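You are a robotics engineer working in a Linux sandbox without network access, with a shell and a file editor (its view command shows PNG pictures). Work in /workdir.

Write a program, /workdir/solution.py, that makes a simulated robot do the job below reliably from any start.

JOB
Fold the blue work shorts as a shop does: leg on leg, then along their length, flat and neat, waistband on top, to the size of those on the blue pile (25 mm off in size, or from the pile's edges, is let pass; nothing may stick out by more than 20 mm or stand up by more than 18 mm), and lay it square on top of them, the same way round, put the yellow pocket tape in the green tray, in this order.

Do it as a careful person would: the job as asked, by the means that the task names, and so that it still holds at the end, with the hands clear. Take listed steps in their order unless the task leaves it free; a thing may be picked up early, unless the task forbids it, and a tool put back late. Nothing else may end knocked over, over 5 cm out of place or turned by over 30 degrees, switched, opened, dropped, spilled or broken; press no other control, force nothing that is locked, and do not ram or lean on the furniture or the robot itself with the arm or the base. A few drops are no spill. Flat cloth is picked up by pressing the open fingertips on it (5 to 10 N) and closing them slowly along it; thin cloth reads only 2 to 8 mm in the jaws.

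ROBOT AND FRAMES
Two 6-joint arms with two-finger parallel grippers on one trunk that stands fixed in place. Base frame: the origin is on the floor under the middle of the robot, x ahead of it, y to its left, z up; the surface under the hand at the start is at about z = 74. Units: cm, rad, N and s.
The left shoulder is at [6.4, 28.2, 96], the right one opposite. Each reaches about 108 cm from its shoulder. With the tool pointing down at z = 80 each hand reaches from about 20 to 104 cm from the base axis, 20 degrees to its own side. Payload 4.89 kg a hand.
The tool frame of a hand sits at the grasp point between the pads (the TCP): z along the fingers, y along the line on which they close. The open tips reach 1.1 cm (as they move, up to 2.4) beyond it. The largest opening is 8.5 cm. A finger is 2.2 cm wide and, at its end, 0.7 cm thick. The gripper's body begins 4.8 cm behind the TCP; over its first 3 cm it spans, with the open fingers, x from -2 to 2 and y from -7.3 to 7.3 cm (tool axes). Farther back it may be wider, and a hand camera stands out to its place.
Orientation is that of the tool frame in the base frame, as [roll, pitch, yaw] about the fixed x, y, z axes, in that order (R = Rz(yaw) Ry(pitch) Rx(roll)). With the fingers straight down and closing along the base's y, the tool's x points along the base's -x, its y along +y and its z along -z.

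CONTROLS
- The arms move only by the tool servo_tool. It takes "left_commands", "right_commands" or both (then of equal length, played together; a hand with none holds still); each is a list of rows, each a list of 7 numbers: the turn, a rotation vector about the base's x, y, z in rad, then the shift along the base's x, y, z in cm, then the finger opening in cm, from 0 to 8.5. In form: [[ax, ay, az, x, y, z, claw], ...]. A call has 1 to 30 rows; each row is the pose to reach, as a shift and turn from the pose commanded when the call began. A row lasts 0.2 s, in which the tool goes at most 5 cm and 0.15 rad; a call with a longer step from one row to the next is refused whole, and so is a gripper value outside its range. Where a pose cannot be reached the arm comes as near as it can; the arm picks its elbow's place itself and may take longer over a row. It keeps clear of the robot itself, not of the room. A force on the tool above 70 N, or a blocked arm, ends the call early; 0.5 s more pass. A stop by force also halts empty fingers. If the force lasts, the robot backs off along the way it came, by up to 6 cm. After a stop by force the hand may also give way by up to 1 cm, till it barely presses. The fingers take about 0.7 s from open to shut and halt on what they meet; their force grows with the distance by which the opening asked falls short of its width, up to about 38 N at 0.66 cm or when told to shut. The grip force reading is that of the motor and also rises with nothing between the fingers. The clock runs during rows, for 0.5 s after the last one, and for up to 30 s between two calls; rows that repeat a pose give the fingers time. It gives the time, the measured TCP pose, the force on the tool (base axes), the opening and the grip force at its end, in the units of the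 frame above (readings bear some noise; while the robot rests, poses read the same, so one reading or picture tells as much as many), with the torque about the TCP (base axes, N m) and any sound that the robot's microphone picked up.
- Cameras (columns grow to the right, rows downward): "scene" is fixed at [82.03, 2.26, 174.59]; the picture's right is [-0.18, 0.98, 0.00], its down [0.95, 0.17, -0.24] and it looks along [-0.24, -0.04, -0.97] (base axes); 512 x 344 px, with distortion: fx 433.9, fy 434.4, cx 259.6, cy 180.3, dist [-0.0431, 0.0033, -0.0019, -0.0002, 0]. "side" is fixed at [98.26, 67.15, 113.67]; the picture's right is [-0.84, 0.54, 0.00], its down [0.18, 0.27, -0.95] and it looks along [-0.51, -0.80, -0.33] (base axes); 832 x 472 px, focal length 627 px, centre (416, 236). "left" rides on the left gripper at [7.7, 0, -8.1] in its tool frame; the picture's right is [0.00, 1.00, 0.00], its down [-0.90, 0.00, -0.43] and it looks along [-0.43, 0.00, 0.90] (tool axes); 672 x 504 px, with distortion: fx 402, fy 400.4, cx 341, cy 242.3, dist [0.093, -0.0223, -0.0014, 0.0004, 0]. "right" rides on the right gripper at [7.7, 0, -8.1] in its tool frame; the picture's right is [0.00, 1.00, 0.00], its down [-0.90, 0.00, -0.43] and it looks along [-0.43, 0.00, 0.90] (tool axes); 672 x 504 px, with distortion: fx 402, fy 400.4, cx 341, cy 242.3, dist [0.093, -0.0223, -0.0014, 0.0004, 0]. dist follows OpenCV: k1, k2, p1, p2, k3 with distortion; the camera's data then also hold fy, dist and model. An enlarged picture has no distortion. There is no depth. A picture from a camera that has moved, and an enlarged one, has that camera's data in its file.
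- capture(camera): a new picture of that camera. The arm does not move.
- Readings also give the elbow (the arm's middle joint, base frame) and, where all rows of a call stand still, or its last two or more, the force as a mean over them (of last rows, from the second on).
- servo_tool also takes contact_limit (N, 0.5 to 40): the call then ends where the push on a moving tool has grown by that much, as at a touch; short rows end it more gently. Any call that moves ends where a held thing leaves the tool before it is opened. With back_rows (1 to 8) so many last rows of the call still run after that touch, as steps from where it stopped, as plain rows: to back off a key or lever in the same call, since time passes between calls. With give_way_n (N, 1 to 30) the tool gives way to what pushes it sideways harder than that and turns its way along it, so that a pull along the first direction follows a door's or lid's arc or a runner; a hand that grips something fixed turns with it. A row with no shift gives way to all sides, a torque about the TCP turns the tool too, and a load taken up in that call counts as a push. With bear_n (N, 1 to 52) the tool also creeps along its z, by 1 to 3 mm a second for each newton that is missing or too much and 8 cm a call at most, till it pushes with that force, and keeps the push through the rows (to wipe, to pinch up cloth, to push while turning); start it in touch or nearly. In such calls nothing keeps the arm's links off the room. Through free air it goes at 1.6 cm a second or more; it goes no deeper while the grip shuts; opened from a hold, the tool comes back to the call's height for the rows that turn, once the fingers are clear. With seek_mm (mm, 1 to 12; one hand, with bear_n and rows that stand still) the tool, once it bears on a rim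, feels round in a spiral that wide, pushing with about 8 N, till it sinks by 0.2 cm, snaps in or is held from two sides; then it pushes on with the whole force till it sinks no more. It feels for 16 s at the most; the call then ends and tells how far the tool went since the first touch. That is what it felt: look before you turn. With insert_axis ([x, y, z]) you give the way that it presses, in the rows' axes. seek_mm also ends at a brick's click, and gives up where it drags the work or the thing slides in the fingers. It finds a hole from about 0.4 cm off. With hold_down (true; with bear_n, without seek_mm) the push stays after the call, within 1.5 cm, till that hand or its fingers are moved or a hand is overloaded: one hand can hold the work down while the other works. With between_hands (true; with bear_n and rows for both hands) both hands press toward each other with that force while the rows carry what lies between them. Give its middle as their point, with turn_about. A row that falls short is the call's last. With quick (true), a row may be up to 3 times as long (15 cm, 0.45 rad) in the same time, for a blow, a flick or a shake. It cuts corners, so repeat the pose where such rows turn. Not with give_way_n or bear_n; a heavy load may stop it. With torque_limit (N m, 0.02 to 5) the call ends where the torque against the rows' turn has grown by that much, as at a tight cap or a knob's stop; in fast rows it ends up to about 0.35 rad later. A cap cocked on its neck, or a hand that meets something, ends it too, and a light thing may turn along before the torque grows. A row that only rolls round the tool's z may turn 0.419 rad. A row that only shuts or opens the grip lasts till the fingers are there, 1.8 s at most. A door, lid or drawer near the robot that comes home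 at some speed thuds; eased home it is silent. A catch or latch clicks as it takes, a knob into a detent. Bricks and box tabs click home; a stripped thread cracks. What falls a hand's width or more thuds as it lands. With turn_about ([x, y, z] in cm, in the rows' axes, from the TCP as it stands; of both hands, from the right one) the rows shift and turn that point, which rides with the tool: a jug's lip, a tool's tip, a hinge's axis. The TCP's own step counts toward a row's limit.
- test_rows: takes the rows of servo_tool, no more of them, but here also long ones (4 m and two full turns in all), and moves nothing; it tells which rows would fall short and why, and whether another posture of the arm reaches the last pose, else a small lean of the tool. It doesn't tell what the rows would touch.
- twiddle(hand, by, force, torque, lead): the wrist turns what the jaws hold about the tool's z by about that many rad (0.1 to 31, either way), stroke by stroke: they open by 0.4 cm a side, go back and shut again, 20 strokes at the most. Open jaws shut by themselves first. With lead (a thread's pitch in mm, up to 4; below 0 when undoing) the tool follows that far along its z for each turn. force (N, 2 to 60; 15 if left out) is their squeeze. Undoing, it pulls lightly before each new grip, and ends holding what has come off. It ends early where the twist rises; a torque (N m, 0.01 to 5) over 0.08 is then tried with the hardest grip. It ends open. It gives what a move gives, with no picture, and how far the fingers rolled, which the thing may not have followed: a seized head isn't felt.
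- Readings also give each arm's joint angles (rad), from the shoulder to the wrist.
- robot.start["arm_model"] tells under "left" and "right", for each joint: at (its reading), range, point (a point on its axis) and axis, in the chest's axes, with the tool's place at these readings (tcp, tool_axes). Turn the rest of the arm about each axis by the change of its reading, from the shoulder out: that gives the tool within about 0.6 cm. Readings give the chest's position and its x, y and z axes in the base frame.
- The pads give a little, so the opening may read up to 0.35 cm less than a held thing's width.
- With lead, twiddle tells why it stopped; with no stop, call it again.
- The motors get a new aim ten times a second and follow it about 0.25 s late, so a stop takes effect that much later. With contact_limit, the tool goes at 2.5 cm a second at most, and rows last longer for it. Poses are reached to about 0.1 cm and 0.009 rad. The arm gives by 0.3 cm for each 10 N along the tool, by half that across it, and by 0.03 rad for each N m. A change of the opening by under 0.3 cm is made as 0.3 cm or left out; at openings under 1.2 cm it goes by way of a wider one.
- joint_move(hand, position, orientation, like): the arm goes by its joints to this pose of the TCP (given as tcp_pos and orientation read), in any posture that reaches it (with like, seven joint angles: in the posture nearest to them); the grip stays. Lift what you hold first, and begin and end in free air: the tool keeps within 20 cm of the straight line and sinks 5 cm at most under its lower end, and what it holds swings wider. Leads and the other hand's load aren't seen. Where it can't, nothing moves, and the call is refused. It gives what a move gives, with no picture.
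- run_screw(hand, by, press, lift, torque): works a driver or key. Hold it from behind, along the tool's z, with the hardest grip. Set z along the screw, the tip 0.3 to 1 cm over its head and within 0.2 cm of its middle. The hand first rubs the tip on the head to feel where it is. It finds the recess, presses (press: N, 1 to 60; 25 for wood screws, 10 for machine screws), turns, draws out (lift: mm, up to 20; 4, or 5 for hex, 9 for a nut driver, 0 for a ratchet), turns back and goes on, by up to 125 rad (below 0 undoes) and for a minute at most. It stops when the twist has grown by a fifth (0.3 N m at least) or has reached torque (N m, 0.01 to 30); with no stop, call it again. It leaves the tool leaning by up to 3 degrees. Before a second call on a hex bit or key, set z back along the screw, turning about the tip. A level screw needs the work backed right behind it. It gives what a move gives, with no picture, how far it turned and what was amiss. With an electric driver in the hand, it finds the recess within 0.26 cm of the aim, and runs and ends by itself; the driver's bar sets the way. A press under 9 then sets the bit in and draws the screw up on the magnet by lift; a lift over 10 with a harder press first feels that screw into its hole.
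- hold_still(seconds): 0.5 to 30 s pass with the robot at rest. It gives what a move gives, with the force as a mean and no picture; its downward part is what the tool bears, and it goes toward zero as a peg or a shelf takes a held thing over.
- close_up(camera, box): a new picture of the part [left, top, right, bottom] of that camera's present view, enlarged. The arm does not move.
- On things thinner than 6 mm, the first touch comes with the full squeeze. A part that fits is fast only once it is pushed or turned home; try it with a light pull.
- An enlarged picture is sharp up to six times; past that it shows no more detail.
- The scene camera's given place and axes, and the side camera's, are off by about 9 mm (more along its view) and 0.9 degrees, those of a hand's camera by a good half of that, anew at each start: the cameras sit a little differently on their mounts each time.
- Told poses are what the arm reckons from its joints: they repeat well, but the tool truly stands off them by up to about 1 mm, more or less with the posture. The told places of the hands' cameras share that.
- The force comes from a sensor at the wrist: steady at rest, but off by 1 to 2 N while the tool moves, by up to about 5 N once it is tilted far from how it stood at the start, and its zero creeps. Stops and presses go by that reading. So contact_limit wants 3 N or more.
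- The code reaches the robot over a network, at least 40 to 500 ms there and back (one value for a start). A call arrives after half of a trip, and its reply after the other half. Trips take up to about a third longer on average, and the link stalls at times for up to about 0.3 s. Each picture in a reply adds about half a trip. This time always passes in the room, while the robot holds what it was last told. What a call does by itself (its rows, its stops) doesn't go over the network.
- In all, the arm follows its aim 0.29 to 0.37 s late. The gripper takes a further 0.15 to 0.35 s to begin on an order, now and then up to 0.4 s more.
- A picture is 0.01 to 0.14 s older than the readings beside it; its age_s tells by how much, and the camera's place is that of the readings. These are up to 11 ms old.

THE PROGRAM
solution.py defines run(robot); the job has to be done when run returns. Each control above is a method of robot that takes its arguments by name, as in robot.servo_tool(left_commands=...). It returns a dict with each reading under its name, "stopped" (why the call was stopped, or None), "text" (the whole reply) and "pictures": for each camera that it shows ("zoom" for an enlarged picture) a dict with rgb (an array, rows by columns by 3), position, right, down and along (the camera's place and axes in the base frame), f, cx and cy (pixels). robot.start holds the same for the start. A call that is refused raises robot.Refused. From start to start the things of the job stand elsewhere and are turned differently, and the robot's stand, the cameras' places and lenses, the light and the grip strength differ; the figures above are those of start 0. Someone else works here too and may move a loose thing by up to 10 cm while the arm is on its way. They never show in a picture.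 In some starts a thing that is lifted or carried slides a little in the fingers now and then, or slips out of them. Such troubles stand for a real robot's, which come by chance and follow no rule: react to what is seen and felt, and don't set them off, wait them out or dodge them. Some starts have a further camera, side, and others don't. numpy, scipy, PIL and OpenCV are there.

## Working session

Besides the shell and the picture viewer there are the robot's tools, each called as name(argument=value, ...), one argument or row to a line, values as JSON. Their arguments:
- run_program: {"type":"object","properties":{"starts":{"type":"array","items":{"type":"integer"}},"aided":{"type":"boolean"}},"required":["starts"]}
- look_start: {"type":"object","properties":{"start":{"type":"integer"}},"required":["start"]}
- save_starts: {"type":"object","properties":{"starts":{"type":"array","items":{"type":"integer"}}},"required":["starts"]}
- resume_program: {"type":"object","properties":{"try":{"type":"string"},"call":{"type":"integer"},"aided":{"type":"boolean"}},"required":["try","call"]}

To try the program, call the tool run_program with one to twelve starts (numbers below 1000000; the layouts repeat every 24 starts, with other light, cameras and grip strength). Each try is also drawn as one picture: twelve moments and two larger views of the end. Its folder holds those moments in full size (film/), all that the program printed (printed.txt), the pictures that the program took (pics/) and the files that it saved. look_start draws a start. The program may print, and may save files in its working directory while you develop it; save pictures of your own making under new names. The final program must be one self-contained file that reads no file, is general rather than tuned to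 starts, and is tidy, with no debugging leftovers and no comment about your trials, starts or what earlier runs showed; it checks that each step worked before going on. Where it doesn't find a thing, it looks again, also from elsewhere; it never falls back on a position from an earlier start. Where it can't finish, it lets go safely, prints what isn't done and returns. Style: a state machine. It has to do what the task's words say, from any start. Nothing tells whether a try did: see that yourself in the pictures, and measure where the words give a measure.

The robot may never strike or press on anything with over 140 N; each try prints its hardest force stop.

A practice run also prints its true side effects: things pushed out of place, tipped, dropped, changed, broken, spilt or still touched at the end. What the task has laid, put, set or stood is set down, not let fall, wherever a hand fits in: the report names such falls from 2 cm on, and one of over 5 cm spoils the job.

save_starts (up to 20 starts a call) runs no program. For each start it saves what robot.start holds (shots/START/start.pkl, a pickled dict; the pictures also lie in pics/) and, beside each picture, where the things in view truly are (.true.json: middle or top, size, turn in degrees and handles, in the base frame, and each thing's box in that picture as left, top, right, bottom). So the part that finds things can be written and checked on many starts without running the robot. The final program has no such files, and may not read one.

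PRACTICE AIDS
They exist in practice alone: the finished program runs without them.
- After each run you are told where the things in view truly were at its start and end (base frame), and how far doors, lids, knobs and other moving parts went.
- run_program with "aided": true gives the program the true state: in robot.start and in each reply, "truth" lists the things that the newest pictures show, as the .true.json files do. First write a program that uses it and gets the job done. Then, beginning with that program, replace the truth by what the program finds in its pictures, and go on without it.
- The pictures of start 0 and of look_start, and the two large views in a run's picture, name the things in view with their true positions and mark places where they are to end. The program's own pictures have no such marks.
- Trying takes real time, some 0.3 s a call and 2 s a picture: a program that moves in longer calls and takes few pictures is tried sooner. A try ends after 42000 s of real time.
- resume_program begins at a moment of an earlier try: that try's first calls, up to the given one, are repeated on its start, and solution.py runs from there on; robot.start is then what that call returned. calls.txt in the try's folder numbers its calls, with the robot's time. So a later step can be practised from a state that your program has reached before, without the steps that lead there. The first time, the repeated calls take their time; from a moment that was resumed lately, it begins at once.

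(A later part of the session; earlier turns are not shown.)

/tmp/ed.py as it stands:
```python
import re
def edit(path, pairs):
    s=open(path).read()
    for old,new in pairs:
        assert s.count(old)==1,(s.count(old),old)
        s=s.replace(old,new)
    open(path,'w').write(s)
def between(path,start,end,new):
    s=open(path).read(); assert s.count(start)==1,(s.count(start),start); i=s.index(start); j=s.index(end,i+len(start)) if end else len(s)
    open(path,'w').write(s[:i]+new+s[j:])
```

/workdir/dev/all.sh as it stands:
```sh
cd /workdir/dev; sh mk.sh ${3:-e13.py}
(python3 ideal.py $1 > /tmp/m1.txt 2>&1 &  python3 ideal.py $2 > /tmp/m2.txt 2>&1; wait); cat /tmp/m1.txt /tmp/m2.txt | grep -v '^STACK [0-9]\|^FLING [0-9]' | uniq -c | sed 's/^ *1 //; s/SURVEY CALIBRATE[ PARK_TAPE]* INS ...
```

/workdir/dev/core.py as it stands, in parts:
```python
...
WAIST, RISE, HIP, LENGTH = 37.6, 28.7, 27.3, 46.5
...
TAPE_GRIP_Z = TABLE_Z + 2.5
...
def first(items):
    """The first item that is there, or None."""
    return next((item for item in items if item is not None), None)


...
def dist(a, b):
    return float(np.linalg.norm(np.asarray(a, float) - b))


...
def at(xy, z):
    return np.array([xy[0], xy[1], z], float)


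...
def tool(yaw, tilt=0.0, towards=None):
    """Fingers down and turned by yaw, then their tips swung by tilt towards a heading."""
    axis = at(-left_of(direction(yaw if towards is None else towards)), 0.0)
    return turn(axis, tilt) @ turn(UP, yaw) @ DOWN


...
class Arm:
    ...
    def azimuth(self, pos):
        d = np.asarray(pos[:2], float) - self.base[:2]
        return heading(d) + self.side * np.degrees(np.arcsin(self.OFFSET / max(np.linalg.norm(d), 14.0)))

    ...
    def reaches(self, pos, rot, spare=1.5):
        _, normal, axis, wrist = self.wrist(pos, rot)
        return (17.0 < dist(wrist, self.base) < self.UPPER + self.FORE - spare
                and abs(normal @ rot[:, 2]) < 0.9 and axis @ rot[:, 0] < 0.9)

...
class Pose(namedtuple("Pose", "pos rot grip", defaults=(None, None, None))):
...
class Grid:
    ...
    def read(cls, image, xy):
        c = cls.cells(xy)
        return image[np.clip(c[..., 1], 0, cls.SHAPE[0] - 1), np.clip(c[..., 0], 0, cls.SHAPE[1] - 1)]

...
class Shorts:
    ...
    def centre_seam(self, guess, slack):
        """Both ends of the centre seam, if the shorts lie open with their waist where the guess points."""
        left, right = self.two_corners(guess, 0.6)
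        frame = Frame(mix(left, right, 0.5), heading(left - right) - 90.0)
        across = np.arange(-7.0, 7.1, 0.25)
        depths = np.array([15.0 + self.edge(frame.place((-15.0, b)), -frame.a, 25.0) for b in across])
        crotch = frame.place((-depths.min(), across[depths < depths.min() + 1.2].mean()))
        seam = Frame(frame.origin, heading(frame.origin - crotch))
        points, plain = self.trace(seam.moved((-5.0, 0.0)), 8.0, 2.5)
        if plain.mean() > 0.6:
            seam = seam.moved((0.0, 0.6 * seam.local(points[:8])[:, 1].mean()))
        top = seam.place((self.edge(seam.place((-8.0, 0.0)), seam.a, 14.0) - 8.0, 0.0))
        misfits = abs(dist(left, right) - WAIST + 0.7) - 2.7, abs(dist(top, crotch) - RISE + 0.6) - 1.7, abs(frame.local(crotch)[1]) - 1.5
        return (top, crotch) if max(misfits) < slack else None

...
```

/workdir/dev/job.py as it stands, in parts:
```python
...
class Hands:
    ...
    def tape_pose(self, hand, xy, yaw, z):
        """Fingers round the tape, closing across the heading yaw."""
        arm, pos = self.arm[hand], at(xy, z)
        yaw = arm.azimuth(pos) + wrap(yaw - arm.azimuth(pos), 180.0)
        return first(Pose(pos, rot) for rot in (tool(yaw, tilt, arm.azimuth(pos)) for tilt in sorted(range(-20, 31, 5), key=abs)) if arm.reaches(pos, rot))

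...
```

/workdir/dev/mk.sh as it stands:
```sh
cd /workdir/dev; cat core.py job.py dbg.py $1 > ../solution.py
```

```bash
cd /workdir/dev; python3 - <<'E'
exec(open('/tmp/ed.py').read())
edit('job.py',[("        return first(Pose(pos, rot) for rot in (tool(yaw, tilt, arm.azimuth(pos)) for tilt in sorted(range(-20, 31, 5), key=abs)) if arm.reaches(pos, rot))",
"        rots = (tool(yaw, tilt, arm.azimuth(pos)) for tilt in sorted(range(-20, 31, 5), key=abs))\n        return first(Pose(pos, rot) for rot in rots if arm.reaches(pos, rot) and arm.reaches(at(xy, TAPE_GRIP_Z - 1.0), rot))")])
edit('core.py',[("abs(dist(top, crotch) - RISE + 0.6) - 1.7","abs(dist(top, crotch) - RISE + 0.4) - 1.9")])
E
sh all.sh 6,7 11,2; cp core.py core_e13.py; cp job.py job_e13.py; grep -c . ../solution.py
```

```text
.. REGRIP SPREAD INSPECT OK t 242
## layout 6 reach 20.0 | spread [45. 16.] 0 | spread [45. 16.] 0 | waist tilt [0, 0] yaw [39, -35] | run43 | run43 | open [79. 16.] 5 | run50 | double [75. 46.] 20 | WARN LAY_DOUBLED ['call 66 row 6 gap -4.8'] | WARN CHECK_LEGS ['call 67 row 0 gap -4.5', 'call 67 row 1 gap -4.3'] | lanes 10 10 | WARN STACK ['call 91 row 5 right unreachable [ 48. -48.  81.]', 'call 91 row 6 right unreachable [ 48. -49.  82.]']
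.. REGRIP SPREAD INSPECT OK t 252
## layout 7 reach 20.0 | WARN CALIBRATE ['call 10 row 2 left unreachable [ 85.  21. 106.]', 'call 10 row 3 left unreachable [ 86.  22. 103.]'] | spread [65. 18.] -15 | spread [67. 26.] -45 | waist tilt [35, 0] yaw [41, 139] | run61 | run61 | open [91. -4.] -45 | run50 | double [103.  -6.] -55 | lanes 0 0 | WARN STOW_TAPE ['call 113 row 1 gap -3.9', 'call 113 row 2 gap -3.9']
.. REGRIP SPREAD INSPECT OK t 243
## layout 11 reach 20.0 | spread [45.  6.] 0 | spread [45.  8.] 0 | waist tilt [0, 0] yaw [44, -37] | run43 | run43 | open [81.  6.] 5 | run50 | double [89. 24.] 5 | lanes 8 8
.. REGRIP SPREAD INSPECT OK t 257
## layout 2 reach 20.0 | spread [63. 28.] -15 | spread [63. 28.] -15 | waist tilt [15, 30] yaw [45, 6] | run61 | run61 | open [97. 20.] 0 | run50 | double [97. 34.] 5 | WARN LAY_DOUBLED ['call 75 row 8 right body low 74.9'] | lanes 0 0
1456
```

run_program(
  starts=[48,73,50,55,61,59],
  aided=true,
)

```text
start 48: the program ran to its end; ended at 420 s after 186 calls; force stops 0; side effects: none; picture: runs/015_start48/film.png
truly, at the start (base frame, cm): blue work shorts middle [87.1, 3.3, 76.6], its own corners (two of the hem, then the upper outer ends) [[87.8, 11.4, 74.1], [93.0, -5.5, 74.1], [86.3, 4.2, 76.1], [89.0, 5.9, 76.8]], the middle of its top edge [89.2, 11.3, 76.4], 21% lying open; yellow pocket tape middle [68.9, 24.9, 75.4], turned 175.0 degrees; green tray top [60.5, -36.0, 74.4], turned -90.0 degrees; green tray middle [60.5, -36.0, 75.2], turned -90.0 degrees; folded blue work shorts middle [84.9, -32.7, 76.4], turned -85.0 degrees; folded blue work shorts middle [84.2, -32.6, 74.8], turned -88.0 degrees
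truly, at the end (base frame, cm): blue work shorts middle [74.0, 10.2, 74.8], its own corners (two of the hem, then the upper outer ends) [[51.7, 31.7, 74.0], [50.3, -12.5, 74.9], [96.9, -6.5, 75.0], [97.2, 25.8, 76.5]], the middle of its top edge [95.9, 10.7, 74.2], 73% lying open; yellow pocket tape middle [58.3, -55.0, 75.4], turned 177.0 degrees; green tray top [60.5, -36.0, 74.4], turned -90.0 degrees; green tray middle [60.5, -36.0, 75.2], turned -90.0 degrees
SPREAD: the cloth slipped out
time cap
Not done: fold the shorts and lay them on the pile
Not done: put the tape in the tray
SURVEY CALIBRATE PARK_TAPE PARK_TAPE PARK_TAPE INSPECT LIFT_HEAP TAKE_TAIL SPREAD INSPECT REGRIP SPREAD TAKE_TAIL SPREAD INSPECT OPEN_OUT INSPECT REGRIP SPREAD INSPECT OPEN_OUT INSPECT REGRIP SPREAD INSPECT REGRIP SPREAD INSPECT OPEN_OUT INSPECT REGRIP LIFT_HEAP TAKE_TAIL SPREAD INSPECT OPEN_OUT INSPECT REGRIP SPREAD INSPECT REGRIP SPREAD INSPECT OPEN_OUT INSPECT t 420

start 73: the program ran to its end; ended at 462 s after 204 calls; force stops 0; side effects: pocket tray was pushed out of place; pocket tray was dropped, not set down; picture: runs/015_start73/film.png
truly, at the start (base frame, cm): blue work shorts middle [76.9, -0.3, 76.6], its own corners (two of the hem, then the upper outer ends) [[79.4, 7.3, 74.1], [80.6, -10.3, 74.1], [76.3, 0.7, 76.1], [79.3, 1.8, 76.8]], the middle of its top edge [80.8, 6.9, 76.4], 21% lying open; yellow pocket tape middle [72.4, 29.3, 75.4], turned -16.0 degrees; green tray top [60.5, -41.0, 74.4], turned -90.0 degrees; green tray middle [60.5, -41.0, 75.2], turned -90.0 degrees; folded blue work shorts middle [87.7, -41.3, 76.4], turned -101.0 degrees; folded blue work shorts middle [87.4, -40.4, 74.8], turned -104.0 degrees
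truly, at the end (base frame, cm): blue work shorts middle [74.7, 8.6, 74.7], its own corners (two of the hem, then the upper outer ends) [[49.7, 25.9, 72.3], [52.7, -8.3, 74.3], [99.4, -6.6, 75.4], [96.4, 26.4, 76.4]], the middle of its top edge [96.7, 10.1, 74.9], 70% lying open; yellow pocket tape middle [57.9, -58.8, 75.4], turned 0.0 degrees; green tray top [39.3, -97.5, 0.4], turned -62.0 degrees
PARK_TAPE: the tape is not in the fingers
time cap
Not done: fold the shorts and lay them on the pile
Not done: put the tape in the tray
SURVEY CALIBRATE PARK_TAPE PARK_TAPE PARK_TAPE PARK_TAPE INSPECT LIFT_HEAP TAKE_TAIL SPREAD INSPECT REGRIP SPREAD INSPECT OPEN_OUT INSPECT REGRIP SPREAD INSPECT OPEN_OUT INSPECT REGRIP SPREAD INSPECT REGRIP SPREAD INSPECT OPEN_OUT INSPECT REGRIP LIFT_HEAP TAKE_TAIL SPREAD INSPECT OPEN_OUT INSPECT LEG_ON_LEG LAY_DOUBLED CHECK_LEGS LEG_ON_LEG LAY_DOUBLED CHECK_LEGS INSPECT LIFT_HEAP TAKE_TAIL SPREAD INSPECT OPEN_OUT INSPECT t 462

start 50: the program ran to its end; ended at 555 s after 289 calls; force stops 0; side effects: work shorts on the floor; picture: runs/015_start50/film.png
truly, at the start (base frame, cm): blue work shorts middle [91.5, 17.5, 76.6], its own corners (two of the hem, then the upper outer ends) [[93.6, 25.3, 74.1], [95.9, 7.8, 74.1], [90.9, 18.5, 76.1], [93.8, 19.7, 76.8]], the middle of its top edge [94.9, 24.9, 76.4], 21% lying open; yellow pocket tape middle [86.3, 52.1, 75.4], turned -92.0 degrees; green tray top [70.5, -26.0, 74.4], turned -90.0 degrees; green tray middle [70.5, -26.0, 75.2], turned -90.0 degrees; folded blue work shorts middle [93.7, -22.2, 76.4], turned -73.0 degrees; folded blue work shorts middle [92.7, -21.4, 74.8], turned -76.0 degrees
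truly, at the end (base frame, cm): blue work shorts middle [56.0, 36.7, 1.8], its own corners (two of the hem, then the upper outer ends) [[60.6, 67.4, 1.2], [35.4, 30.8, 4.0], [47.6, 19.9, 0.6], [62.0, 28.1, 0.1]], the middle of its top edge [54.0, 26.2, 0.1], 37% lying open; yellow pocket tape middle [68.5, -44.5, 75.4], turned -96.0 degrees; green tray top [70.5, -26.0, 74.4], turned -90.0 degrees
NG 3 STACK C [32.1, 3.5, 74.1] W [32.2, 18.1, 75.3] [30.5, 20.5, 74.3] H [29.7, 24.5, 74.9] [27.1, 24.9, 74.3] top 82.6 box [[7.7, 
STACK 3 CHECK_STACK C [27.3, 3.8, 77.4] W [26.4, 18.6, 79.0] [25.7, 21.2, 77.8] H [23.5, 25.4, 77.5] [21.7, 26.3, 77.4] top 80.6 box [[0.5, 
CHECK_STACK: the shorts stick out over the pile
FLING 4 FLING C [30.8, 4.4, 75.9] W [30.5, 18.9, 77.9] [28.6, 21.5, 76.5] H [30.9, 24.9, 75.0] [29.6, 25.3, 74.2] top 83.7 box [[7.5, 
FLING 5 FLING C [30.8, 4.6, 76.5] W [30.1, 19.1, 77.9] [28.4, 21.7, 76.5] H [31.0, 24.9, 74.9] [29.8, 25.0, 74.2] top 83.7 box [[7.2, 
FLING 6 STACK C [30.2, 3.8, 75.9] W [30.4, 18.6, 78.5] [28.9, 21.1, 77.1] H [24.1, 23.0, 76.8] [21.4, 26.7, 76.9] top 83.7 box [[7.6, 
STACK 6 CHECK_STACK C [25.0, 5.2, 77.4] W [23.6, 20.0, 80.6] [22.7, 22.2, 79.4] H [23.4, 24.2, 77.8] [21.2, 26.9, 77.3] top 82.2 box [[1.2, 
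CHECK_STACK: the shorts stick out over the pile
UNSTACK: a pinch missed the cloth
UNSTACK: stopped in row 3 (right hand): the held thing left the tool; the commanded pose is now the measured one
UNSTACK: stopped in row 3 (right hand): the held thing left the tool; the commanded pose is now the measured one
UNSTACK: a pinch missed the cloth
UNSTACK: stopped in row 3 (right hand): the held thing left the tool; the commanded pose is now the measured one
UNSTACK: stopped in row 3 (right hand): the held thing left the tool; the commanded pose is now the measured one
UNSTACK: a pinch missed the cloth
UNSTACK: stopped in row 3 (right hand): the held thing left the tool; the commanded pose is now the measured one
UNSTACK: stopped in row 3 (right hand): the held thing left the tool; the commanded pose is now the measured one
UNSTACK: stopped in row 3 (right hand): the held thing left the tool; the commanded pose is now the measured one
UNSTACK: stopped in row 3 (right hand): the held thing left the tool; the commanded pose is now the measured one
time cap
Not done: fold the shorts and lay them on the pile
Not done: put the tape in the tray
SURVEY CALIBRATE PARK_TAPE PARK_TAPE PARK_TAPE INSPECT LIFT_HEAP TAKE_TAIL SPREAD INSPECT REGRIP SPREAD INSPECT OPEN_OUT INSPECT LEG_ON_LEG LAY_DOUBLED CHECK_LEGS FOLD FLING FLING FLING STACK CHECK_STACK RESTACK FLING FLING FLING STACK CHECK_STACK UNSTACK UNSTACK TAKE_TAIL SPREAD INSPECT REGRIP SPREAD INSPECT LIFT_HEAP TAKE_TAIL SPREAD INSPECT REGRIP SPREAD INSPECT REGRIP SPREAD INSPECT UNSTACK UNSTACK UNSTACK UNSTACK UNSTACK UNSTACK UNSTACK UNSTACK UNSTACK UNSTACK UNSTACK t 555

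start 55: the program ran to its end; ended at 329 s after 333 calls; force stops 0; side effects: work shorts on the floor; picture: runs/015_start55/film.png
truly, at the start (base frame, cm): blue work shorts middle [84.2, 0.5, 76.6], its own corners (two of the hem, then the upper outer ends) [[90.3, 5.8, 74.1], [82.4, -10.0, 74.1], [84.3, 1.7, 76.1], [87.4, 1.0, 76.8]], the middle of its top edge [91.3, 4.7, 76.4], 21% lying open; yellow pocket tape middle [89.7, 21.2, 75.4], turned -101.0 degrees; green tray top [42.1, -15.2, 74.4], turned -135.0 degrees; folded blue work shorts middle [59.6, -32.2, 76.4], turned -124.0 degrees; folded blue work shorts middle [59.6, -31.5, 74.8], turned -126.0 degrees; green tray middle [42.1, -15.2, 75.2], turned -135.0 degrees
truly, at the end (base frame, cm): blue work shorts middle [57.9, 21.3, 1.9], its own corners (two of the hem, then the upper outer ends) [[53.1, 2.8, 0.1], [51.9, 46.7, 1.8], [71.1, 35.7, 0.1], [57.6, 15.4, 0.2]], the middle of its top edge [68.6, 20.6, 0.1], 34% lying open; yellow pocket tape middle [33.5, -26.2, 75.4], turned -106.0 degrees; green tray top [42.1, -15.2, 74.4], turned -135.0 degrees; folded blue work shorts middle [59.6, -32.2, 76.4], turned -124.0 degrees; folded blue work shorts middle [59.6, -31.5, 74.8], turned -126.0 degrees; green tray middle [42.1, -15.2, 75.2], turned -135.0 degrees
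SPREAD: stopped in row 6 (left hand): the held thing left the tool; the commanded pose is now the measured one
SURVEY: not all the things are in view
SURVEY: not all the things are in view
SURVEY: not all the things are in view
SURVEY: not all the things are in view
SURVEY: not all the things are in view
SURVEY: not all the things are in view
SURVEY: not all the things are in view
SURVEY: not all the things are in view
SURVEY: not all the things are in view
SURVEY: not all the things are in view
SURVEY: not all the things are in view
SURVEY: not all the things are in view
SURVEY: not all the things are in view
SURVEY: not all the things are in view
SURVEY: not all the things are in view
SURVEY: not all the things are in view
SURVEY: not all the things are in view
SURVEY: not all the things are in view
SURVEY: not all the things are in view
Not done: fold the shorts and lay them on the pile
Not done: put the tape in the tray
SURVEY CALIBRATE PARK_TAPE PARK_TAPE INSPECT LIFT_HEAP TAKE_TAIL SPREAD INSPECT REGRIP SPREAD TAKE_TAIL SPREAD INSPECT SURVEY SURVEY SURVEY SURVEY SURVEY SURVEY SURVEY SURVEY SURVEY SURVEY SURVEY SURVEY SURVEY SURVEY SURVEY SURVEY SURVEY SURVEY SURVEY t 329

start 61: the program ran to its end; ended at 408 s after 174 calls; force stops 0; side effects: none; picture: runs/015_start61/film.png
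truly, at the start (base frame, cm): blue work shorts middle [81.3, 4.3, 76.6], its own corners (two of the hem, then the upper outer ends) [[81.6, 12.3, 74.1], [87.8, -4.2, 74.1], [80.5, 5.1, 76.1], [83.1, 7.0, 76.8]], the middle of its top edge [83.0, 12.3, 76.4], 21% lying open; yellow pocket tape middle [54.1, 13.7, 75.4], turned 41.0 degrees; green tray top [55.5, -36.0, 74.4], turned -90.0 degrees; green tray middle [55.5, -36.0, 75.2], turned -90.0 degrees; folded blue work shorts middle [84.9, -35.3, 76.4], turned -98.0 degrees; folded blue work shorts middle [84.4, -34.5, 74.8], turned -100.0 degrees
truly, at the end (base frame, cm): blue work shorts middle [65.7, 9.6, 75.0], its own corners (two of the hem, then the upper outer ends) [[50.3, 39.4, 74.1], [60.0, -18.1, 74.2], [86.1, -4.8, 75.2], [86.9, 21.4, 75.6]], the middle of its top edge [83.3, 13.3, 74.2], 63% lying open; yellow pocket tape middle [53.6, -54.0, 75.4], turned 37.0 degrees; green tray top [55.5, -36.0, 74.4], turned -90.0 degrees; green tray middle [55.5, -36.0, 75.2], turned -90.0 degrees
PARK_TAPE: the tape is not in the fingers
time cap
Not done: fold the shorts and lay them on the pile
Not done: put the tape in the tray
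SURVEY CALIBRATE PARK_TAPE PARK_TAPE PARK_TAPE INSPECT LIFT_HEAP TAKE_TAIL SPREAD INSPECT REGRIP SPREAD INSPECT OPEN_OUT INSPECT REGRIP SPREAD INSPECT OPEN_OUT INSPECT REGRIP SPREAD INSPECT REGRIP SPREAD INSPECT OPEN_OUT INSPECT REGRIP LIFT_HEAP TAKE_TAIL SPREAD INSPECT REGRIP SPREAD INSPECT OPEN_OUT INSPECT REGRIP SPREAD INSPECT REGRIP SPREAD INSPECT t 408

start 59: the program ran to its end; ended at 408 s after 178 calls; force stops 0; side effects: none; picture: runs/015_start59/film.png
truly, at the start (base frame, cm): blue work shorts middle [58.1, 1.4, 76.6], its own corners (two of the hem, then the upper outer ends) [[62.0, 8.4, 74.1], [59.9, -9.1, 74.1], [57.8, 2.5, 76.1], [60.9, 3.0, 76.8]], the middle of its top edge [63.3, 7.7, 76.4], 21% lying open; yellow pocket tape middle [53.1, 22.7, 75.4], turned -170.0 degrees; green tray top [40.5, -41.0, 74.4], turned -90.0 degrees; folded blue work shorts middle [65.3, -42.7, 76.4], turned -85.0 degrees; folded blue work shorts middle [64.6, -42.6, 74.8], turned -87.0 degrees; green tray middle [40.5, -41.0, 75.2], turned -90.0 degrees
truly, at the end (base frame, cm): blue work shorts middle [61.2, 3.5, 75.0], its own corners (two of the hem, then the upper outer ends) [[40.8, 22.9, 74.1], [47.1, -17.5, 74.1], [85.5, -10.6, 75.3], [82.4, 22.9, 75.5]], the middle of its top edge [82.6, 6.5, 74.1], 63% lying open; yellow pocket tape middle [38.4, -60.0, 75.4], turned -170.0 degrees; green tray top [40.5, -41.0, 74.4], turned -90.0 degrees; green tray middle [40.5, -41.0, 75.2], turned -90.0 degrees; folded blue work shorts middle [65.3, -42.7, 76.4], turned -85.0 degrees
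time cap
Not done: fold the shorts and lay them on the pile
Not done: put the tape in the tray
SURVEY CALIBRATE PARK_TAPE PARK_TAPE INSPECT LIFT_HEAP TAKE_TAIL SPREAD INSPECT REGRIP SPREAD INSPECT OPEN_OUT INSPECT REGRIP SPREAD INSPECT REGRIP SPREAD INSPECT OPEN_OUT INSPECT REGRIP SPREAD INSPECT REGRIP LIFT_HEAP TAKE_TAIL SPREAD INSPECT OPEN_OUT INSPECT REGRIP SPREAD INSPECT REGRIP SPREAD INSPECT REGRIP SPREAD INSPECT REGRIP SPREAD INSPECT OPEN_OUT INSPECT t 408
```

```bash
cd /workdir/dev; cat s1.py; cat r12.py | head -30; python3 s1.py 015_48
```

```text
"""INSPECT views of a run, in order, with truth marks"""
from r12 import *
def insp(run,tags=('INSPECT',),px=4.6,half=(36,46)):
    ims=[]; sc=scene_of(run); c=(sc.table.middle[0]-5,sc.table.middle[1]+22) if abs(sc.table.yaw)<20 else (80,8)
    for g in groups(run):
        if g[0]['tag'] in tags:
            ps=[p for p in g if p['camera'] in HANDS]
            if not ps: continue
            if g[0]['tag']=='CHECK_LEGS': ps=ps[:1]
            im=zoom(ps,c,half,74.7,px,2.5)
            cv2.putText(im,'%s %s #%d'%(run[4:],g[0]['tag'][:5],g[0]['n']),(30,im.shape[0]-8),0,0.5,(0,255,255),1); ims.append(im)
    return ims
if __name__=='__main__':
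    ims=[]
    for r in sys.argv[1].split(','): ims+=insp(r,sys.argv[2].split(',') if len(sys.argv)>2 else ('INSPECT',))[1:]
    cv2.imwrite('/tmp/a.png',mont(ims,4,470))
from off import *
import importlib.util
exec(open('/workdir/dev/job.py').read())
import ast
def scene_of(run):
    L=[l for l in open(f'/workdir/runs/{run}/log.txt') if l.startswith('mount')][-1]
    v=[float(x) for x in re.findall(r'-?\d+\.?\d*(?:e-?\d+)?',L[L.index('pile'):])]
    sc=Scene(ARM); sc.pile,sc.tray,sc.tape=Frame(v[0:2],v[2]),Frame(v[3:5],v[5]),Frame(v[6:8],0)
    t=sc.table=Table.__new__(Table); t.middle,t.yaw,t.half=np.array(v[8:10]),v[10],np.array(v[11:13]); t.inward=direction(t.yaw); t.across=left_of(t.inward); t.mask=t.clearance(Grid.XY)>0
    return sc
if __name__=='__main__':
  ims=[]
  for r in sys.argv[1].split(','):
    sc=scene_of(r)
    for g in groups(r):
        if g[0]['tag']!='TAKE_TAIL': continue
        sh=sc.shorts(g[:1]); c=(76,12); im=zoom(g[:1],c,(22,26),74.7,9,2.5)
        px=lambda p:(int((c[1]+26-p[1])*9),int((c[0]+22-p[0])*9))
        for tip,way,ang in corners(sh.mask,3.0): cv2.circle(im,px(tip),7,(255,0,255),1); cv2.putText(im,'%d'%ang,px(tip-3*way),0,0.5,(255,0,255),1)
        cv2.polylines(im,[np.array([px(p) for p in Grid.outline(sh.mask)])],True,(0,255,0),1)
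        cv2.putText(im,r,(30,im.shape[0]-8),0,0.5,(0,255,255),1); ims.append(im)
  cv2.imwrite('/tmp/a.png',mont(ims,4,468))Traceback (most recent call last):
  File "/workdir/dev/s1.py", line 15, in <module>
    for r in sys.argv[1].split(','): ims+=insp(r,sys.argv[2].split(',') if len(sys.argv)>2 else ('INSPECT',))[1:]
                                          ~~~~^^^^^^^^^^^^^^^^^^^^^^^^^^^^^^^^^^^^^^^^^^^^^^^^^^^^^^^^^^^^^^^
  File "/workdir/dev/s1.py", line 4, in insp
    ims=[]; sc=scene_of(run); c=(sc.table.middle[0]-5,sc.table.middle[1]+22) if abs(sc.table.yaw)<20 else (80,8)
               ~~~~~~~~^^^^^
  File "/workdir/dev/r12.py", line 6, in scene_of
    L=[l for l in open(f'/workdir/runs/{run}/log.txt') if l.startswith('mount')][-1]
                  ~~~~^^^^^^^^^^^^^^^^^^^^^^^^^^^^^^^^
FileNotFoundError: [Errno 2] No such file or directory: '/workdir/runs/015_48/log.txt'
```

View /tmp/a.png

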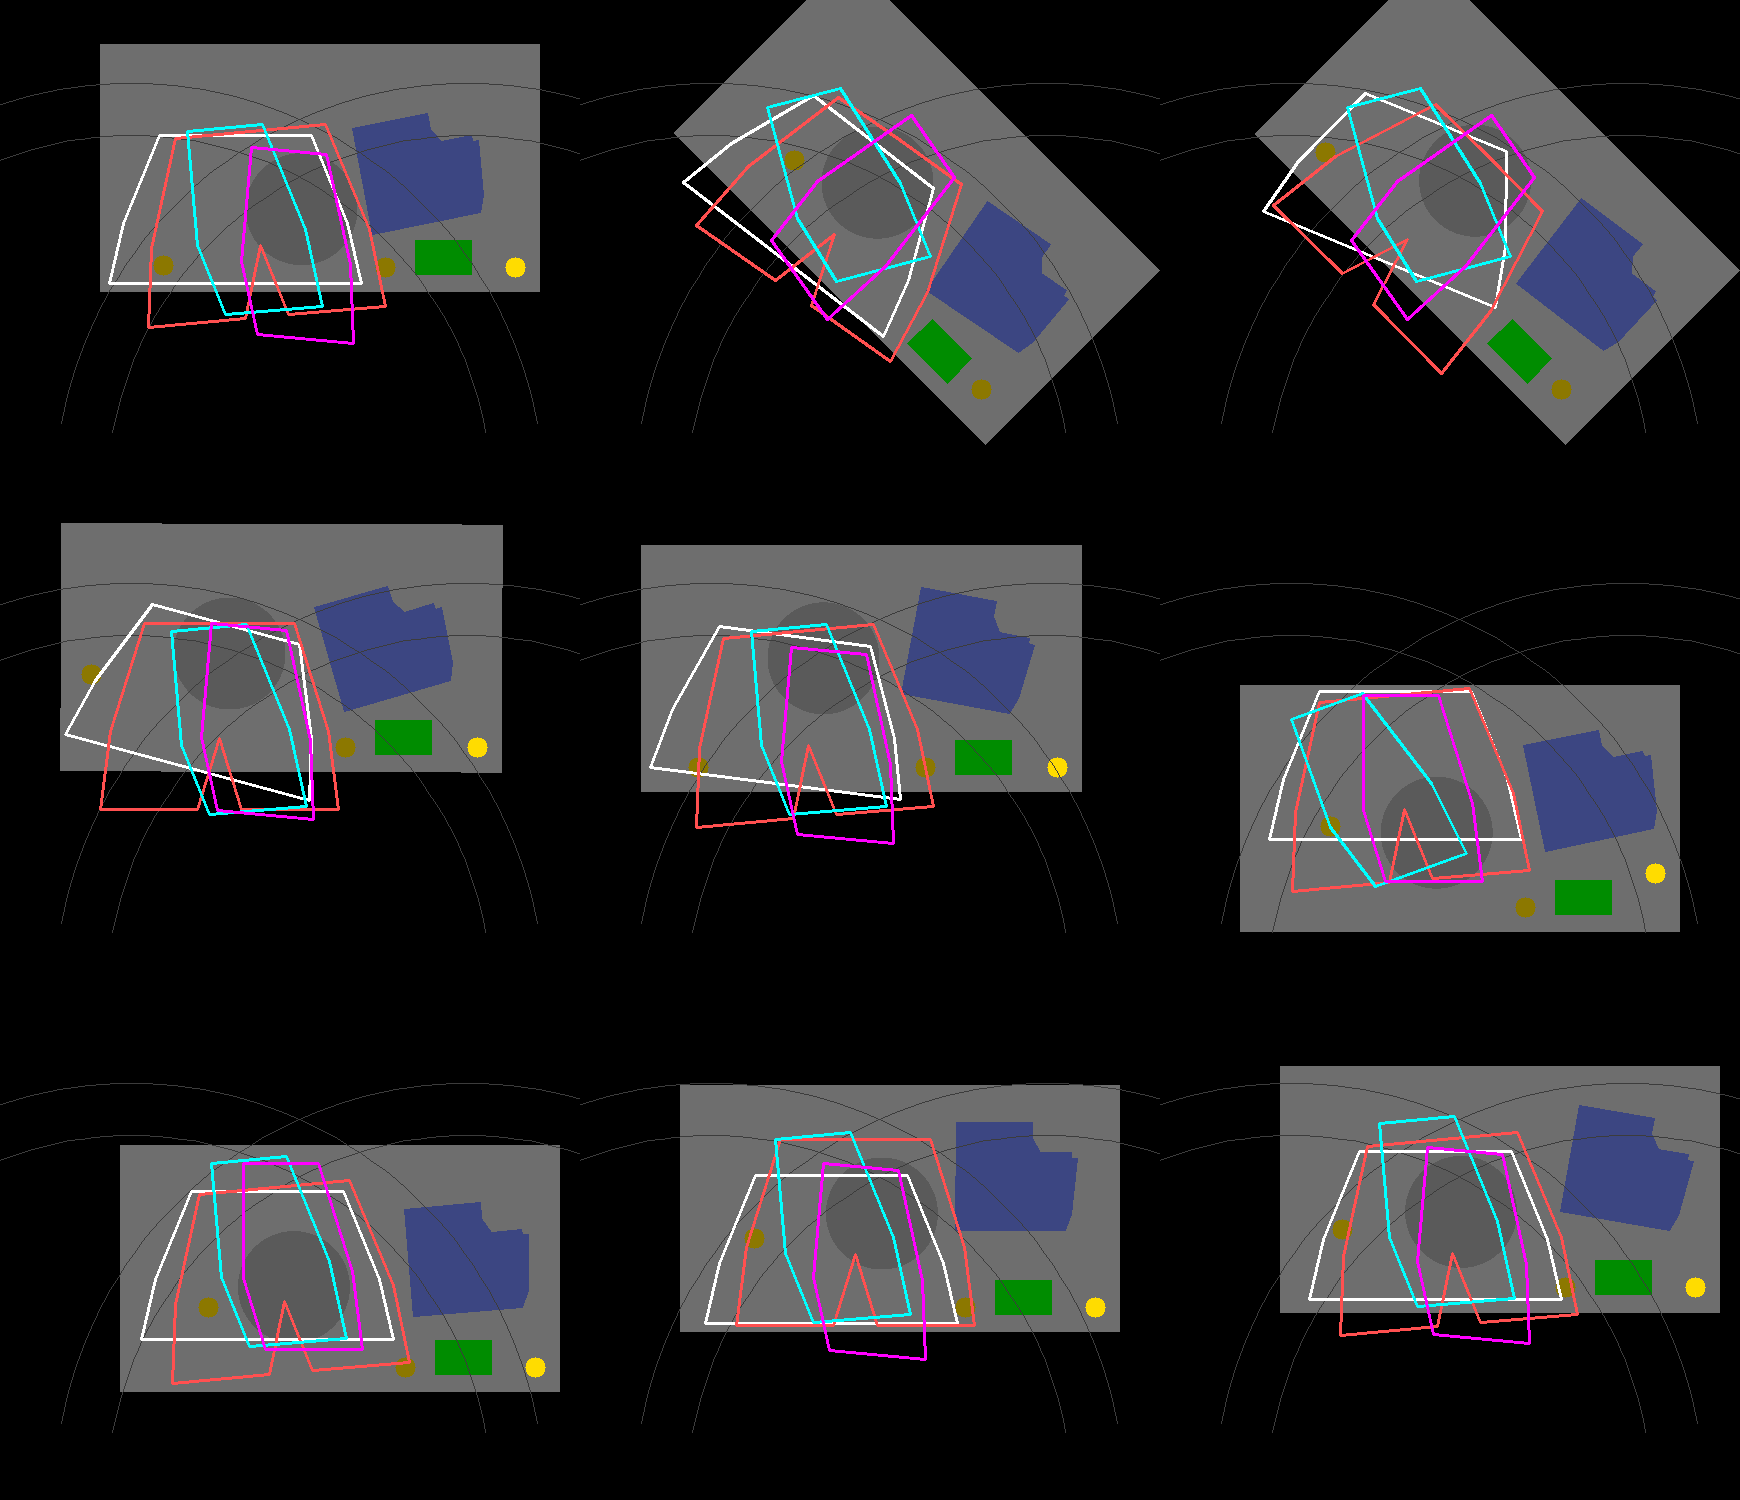

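```bash
cd /workdir/dev; python3 s1.py 015_start48
```

```text
(no output)
```

View /tmp/a.png

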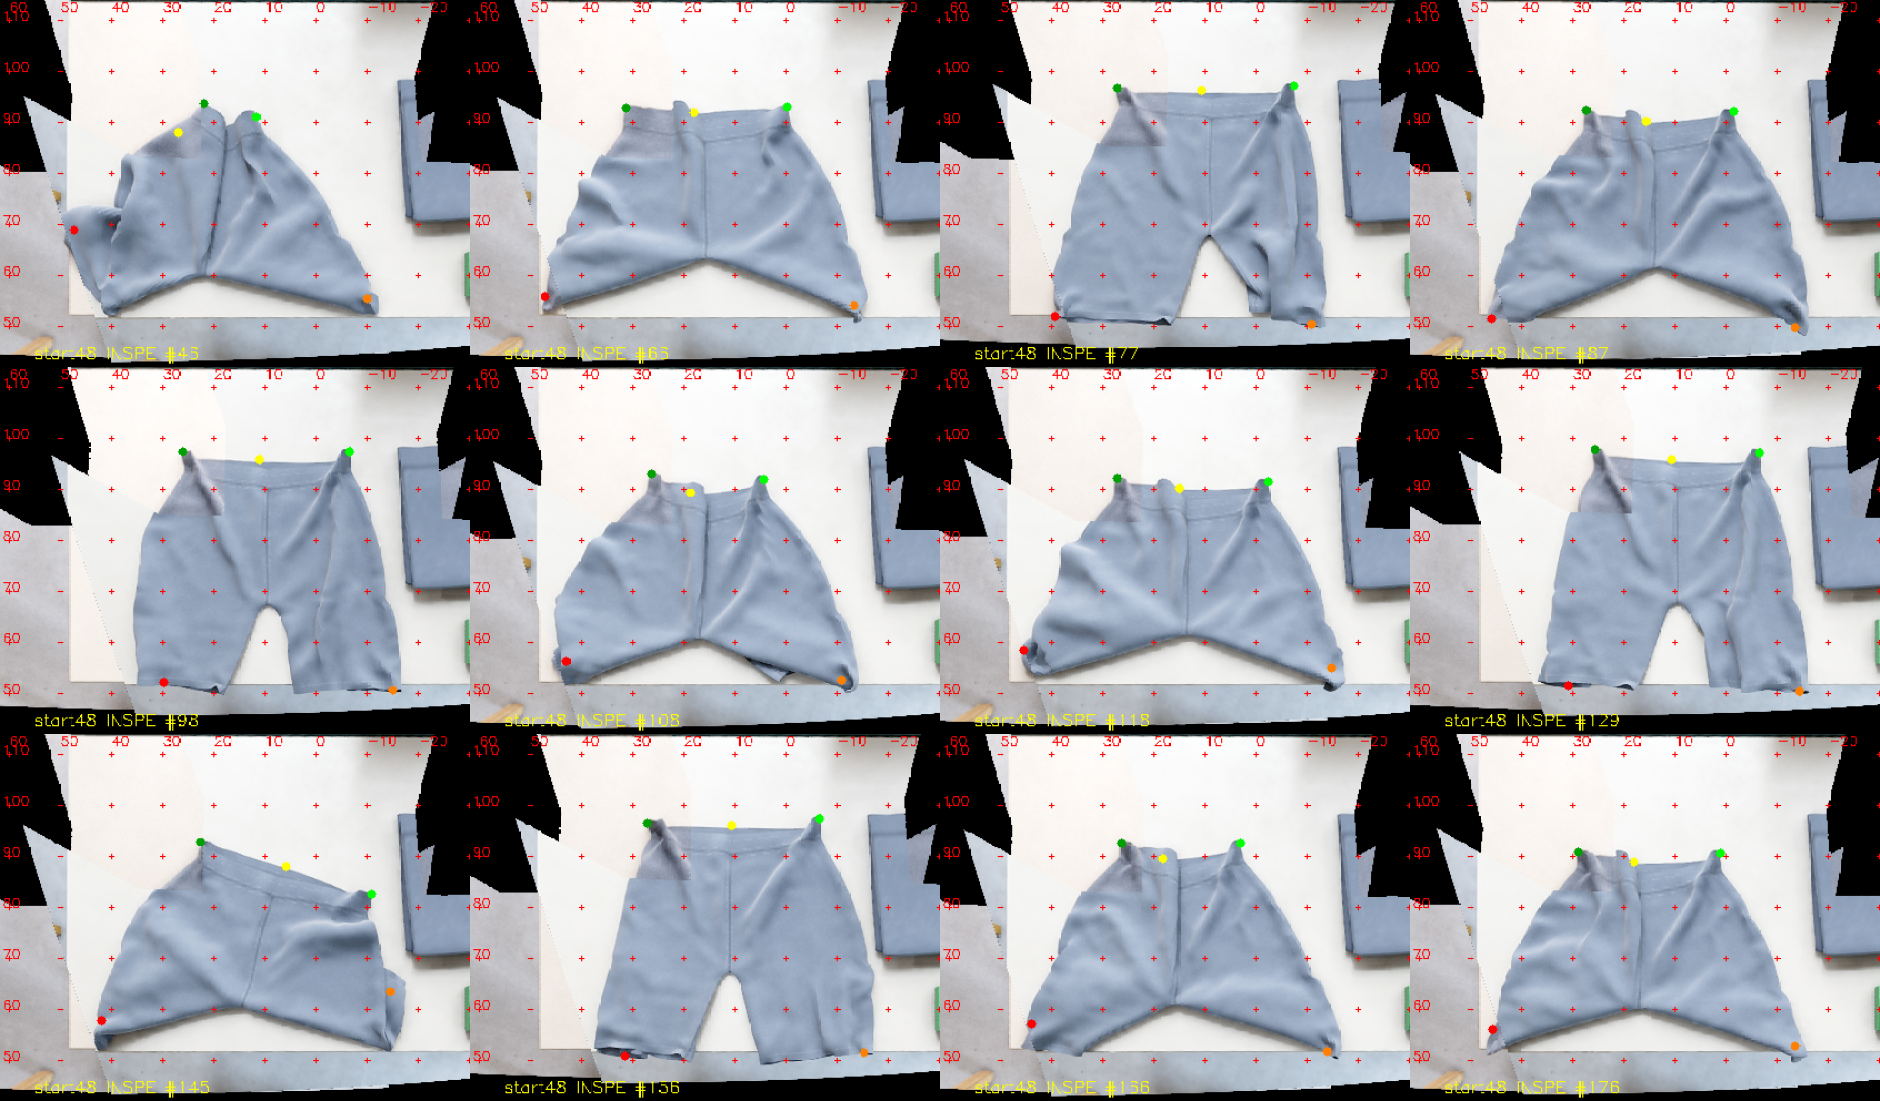

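```bash
cd /workdir/dev; python3 s1.py 015_start73 INSPECT,CHECK_LEGS; cp /tmp/a.png /tmp/b.png;  python3 s1.py 015_start50 INSPECT,CHECK_LEGS
```

```text
(no output)
```

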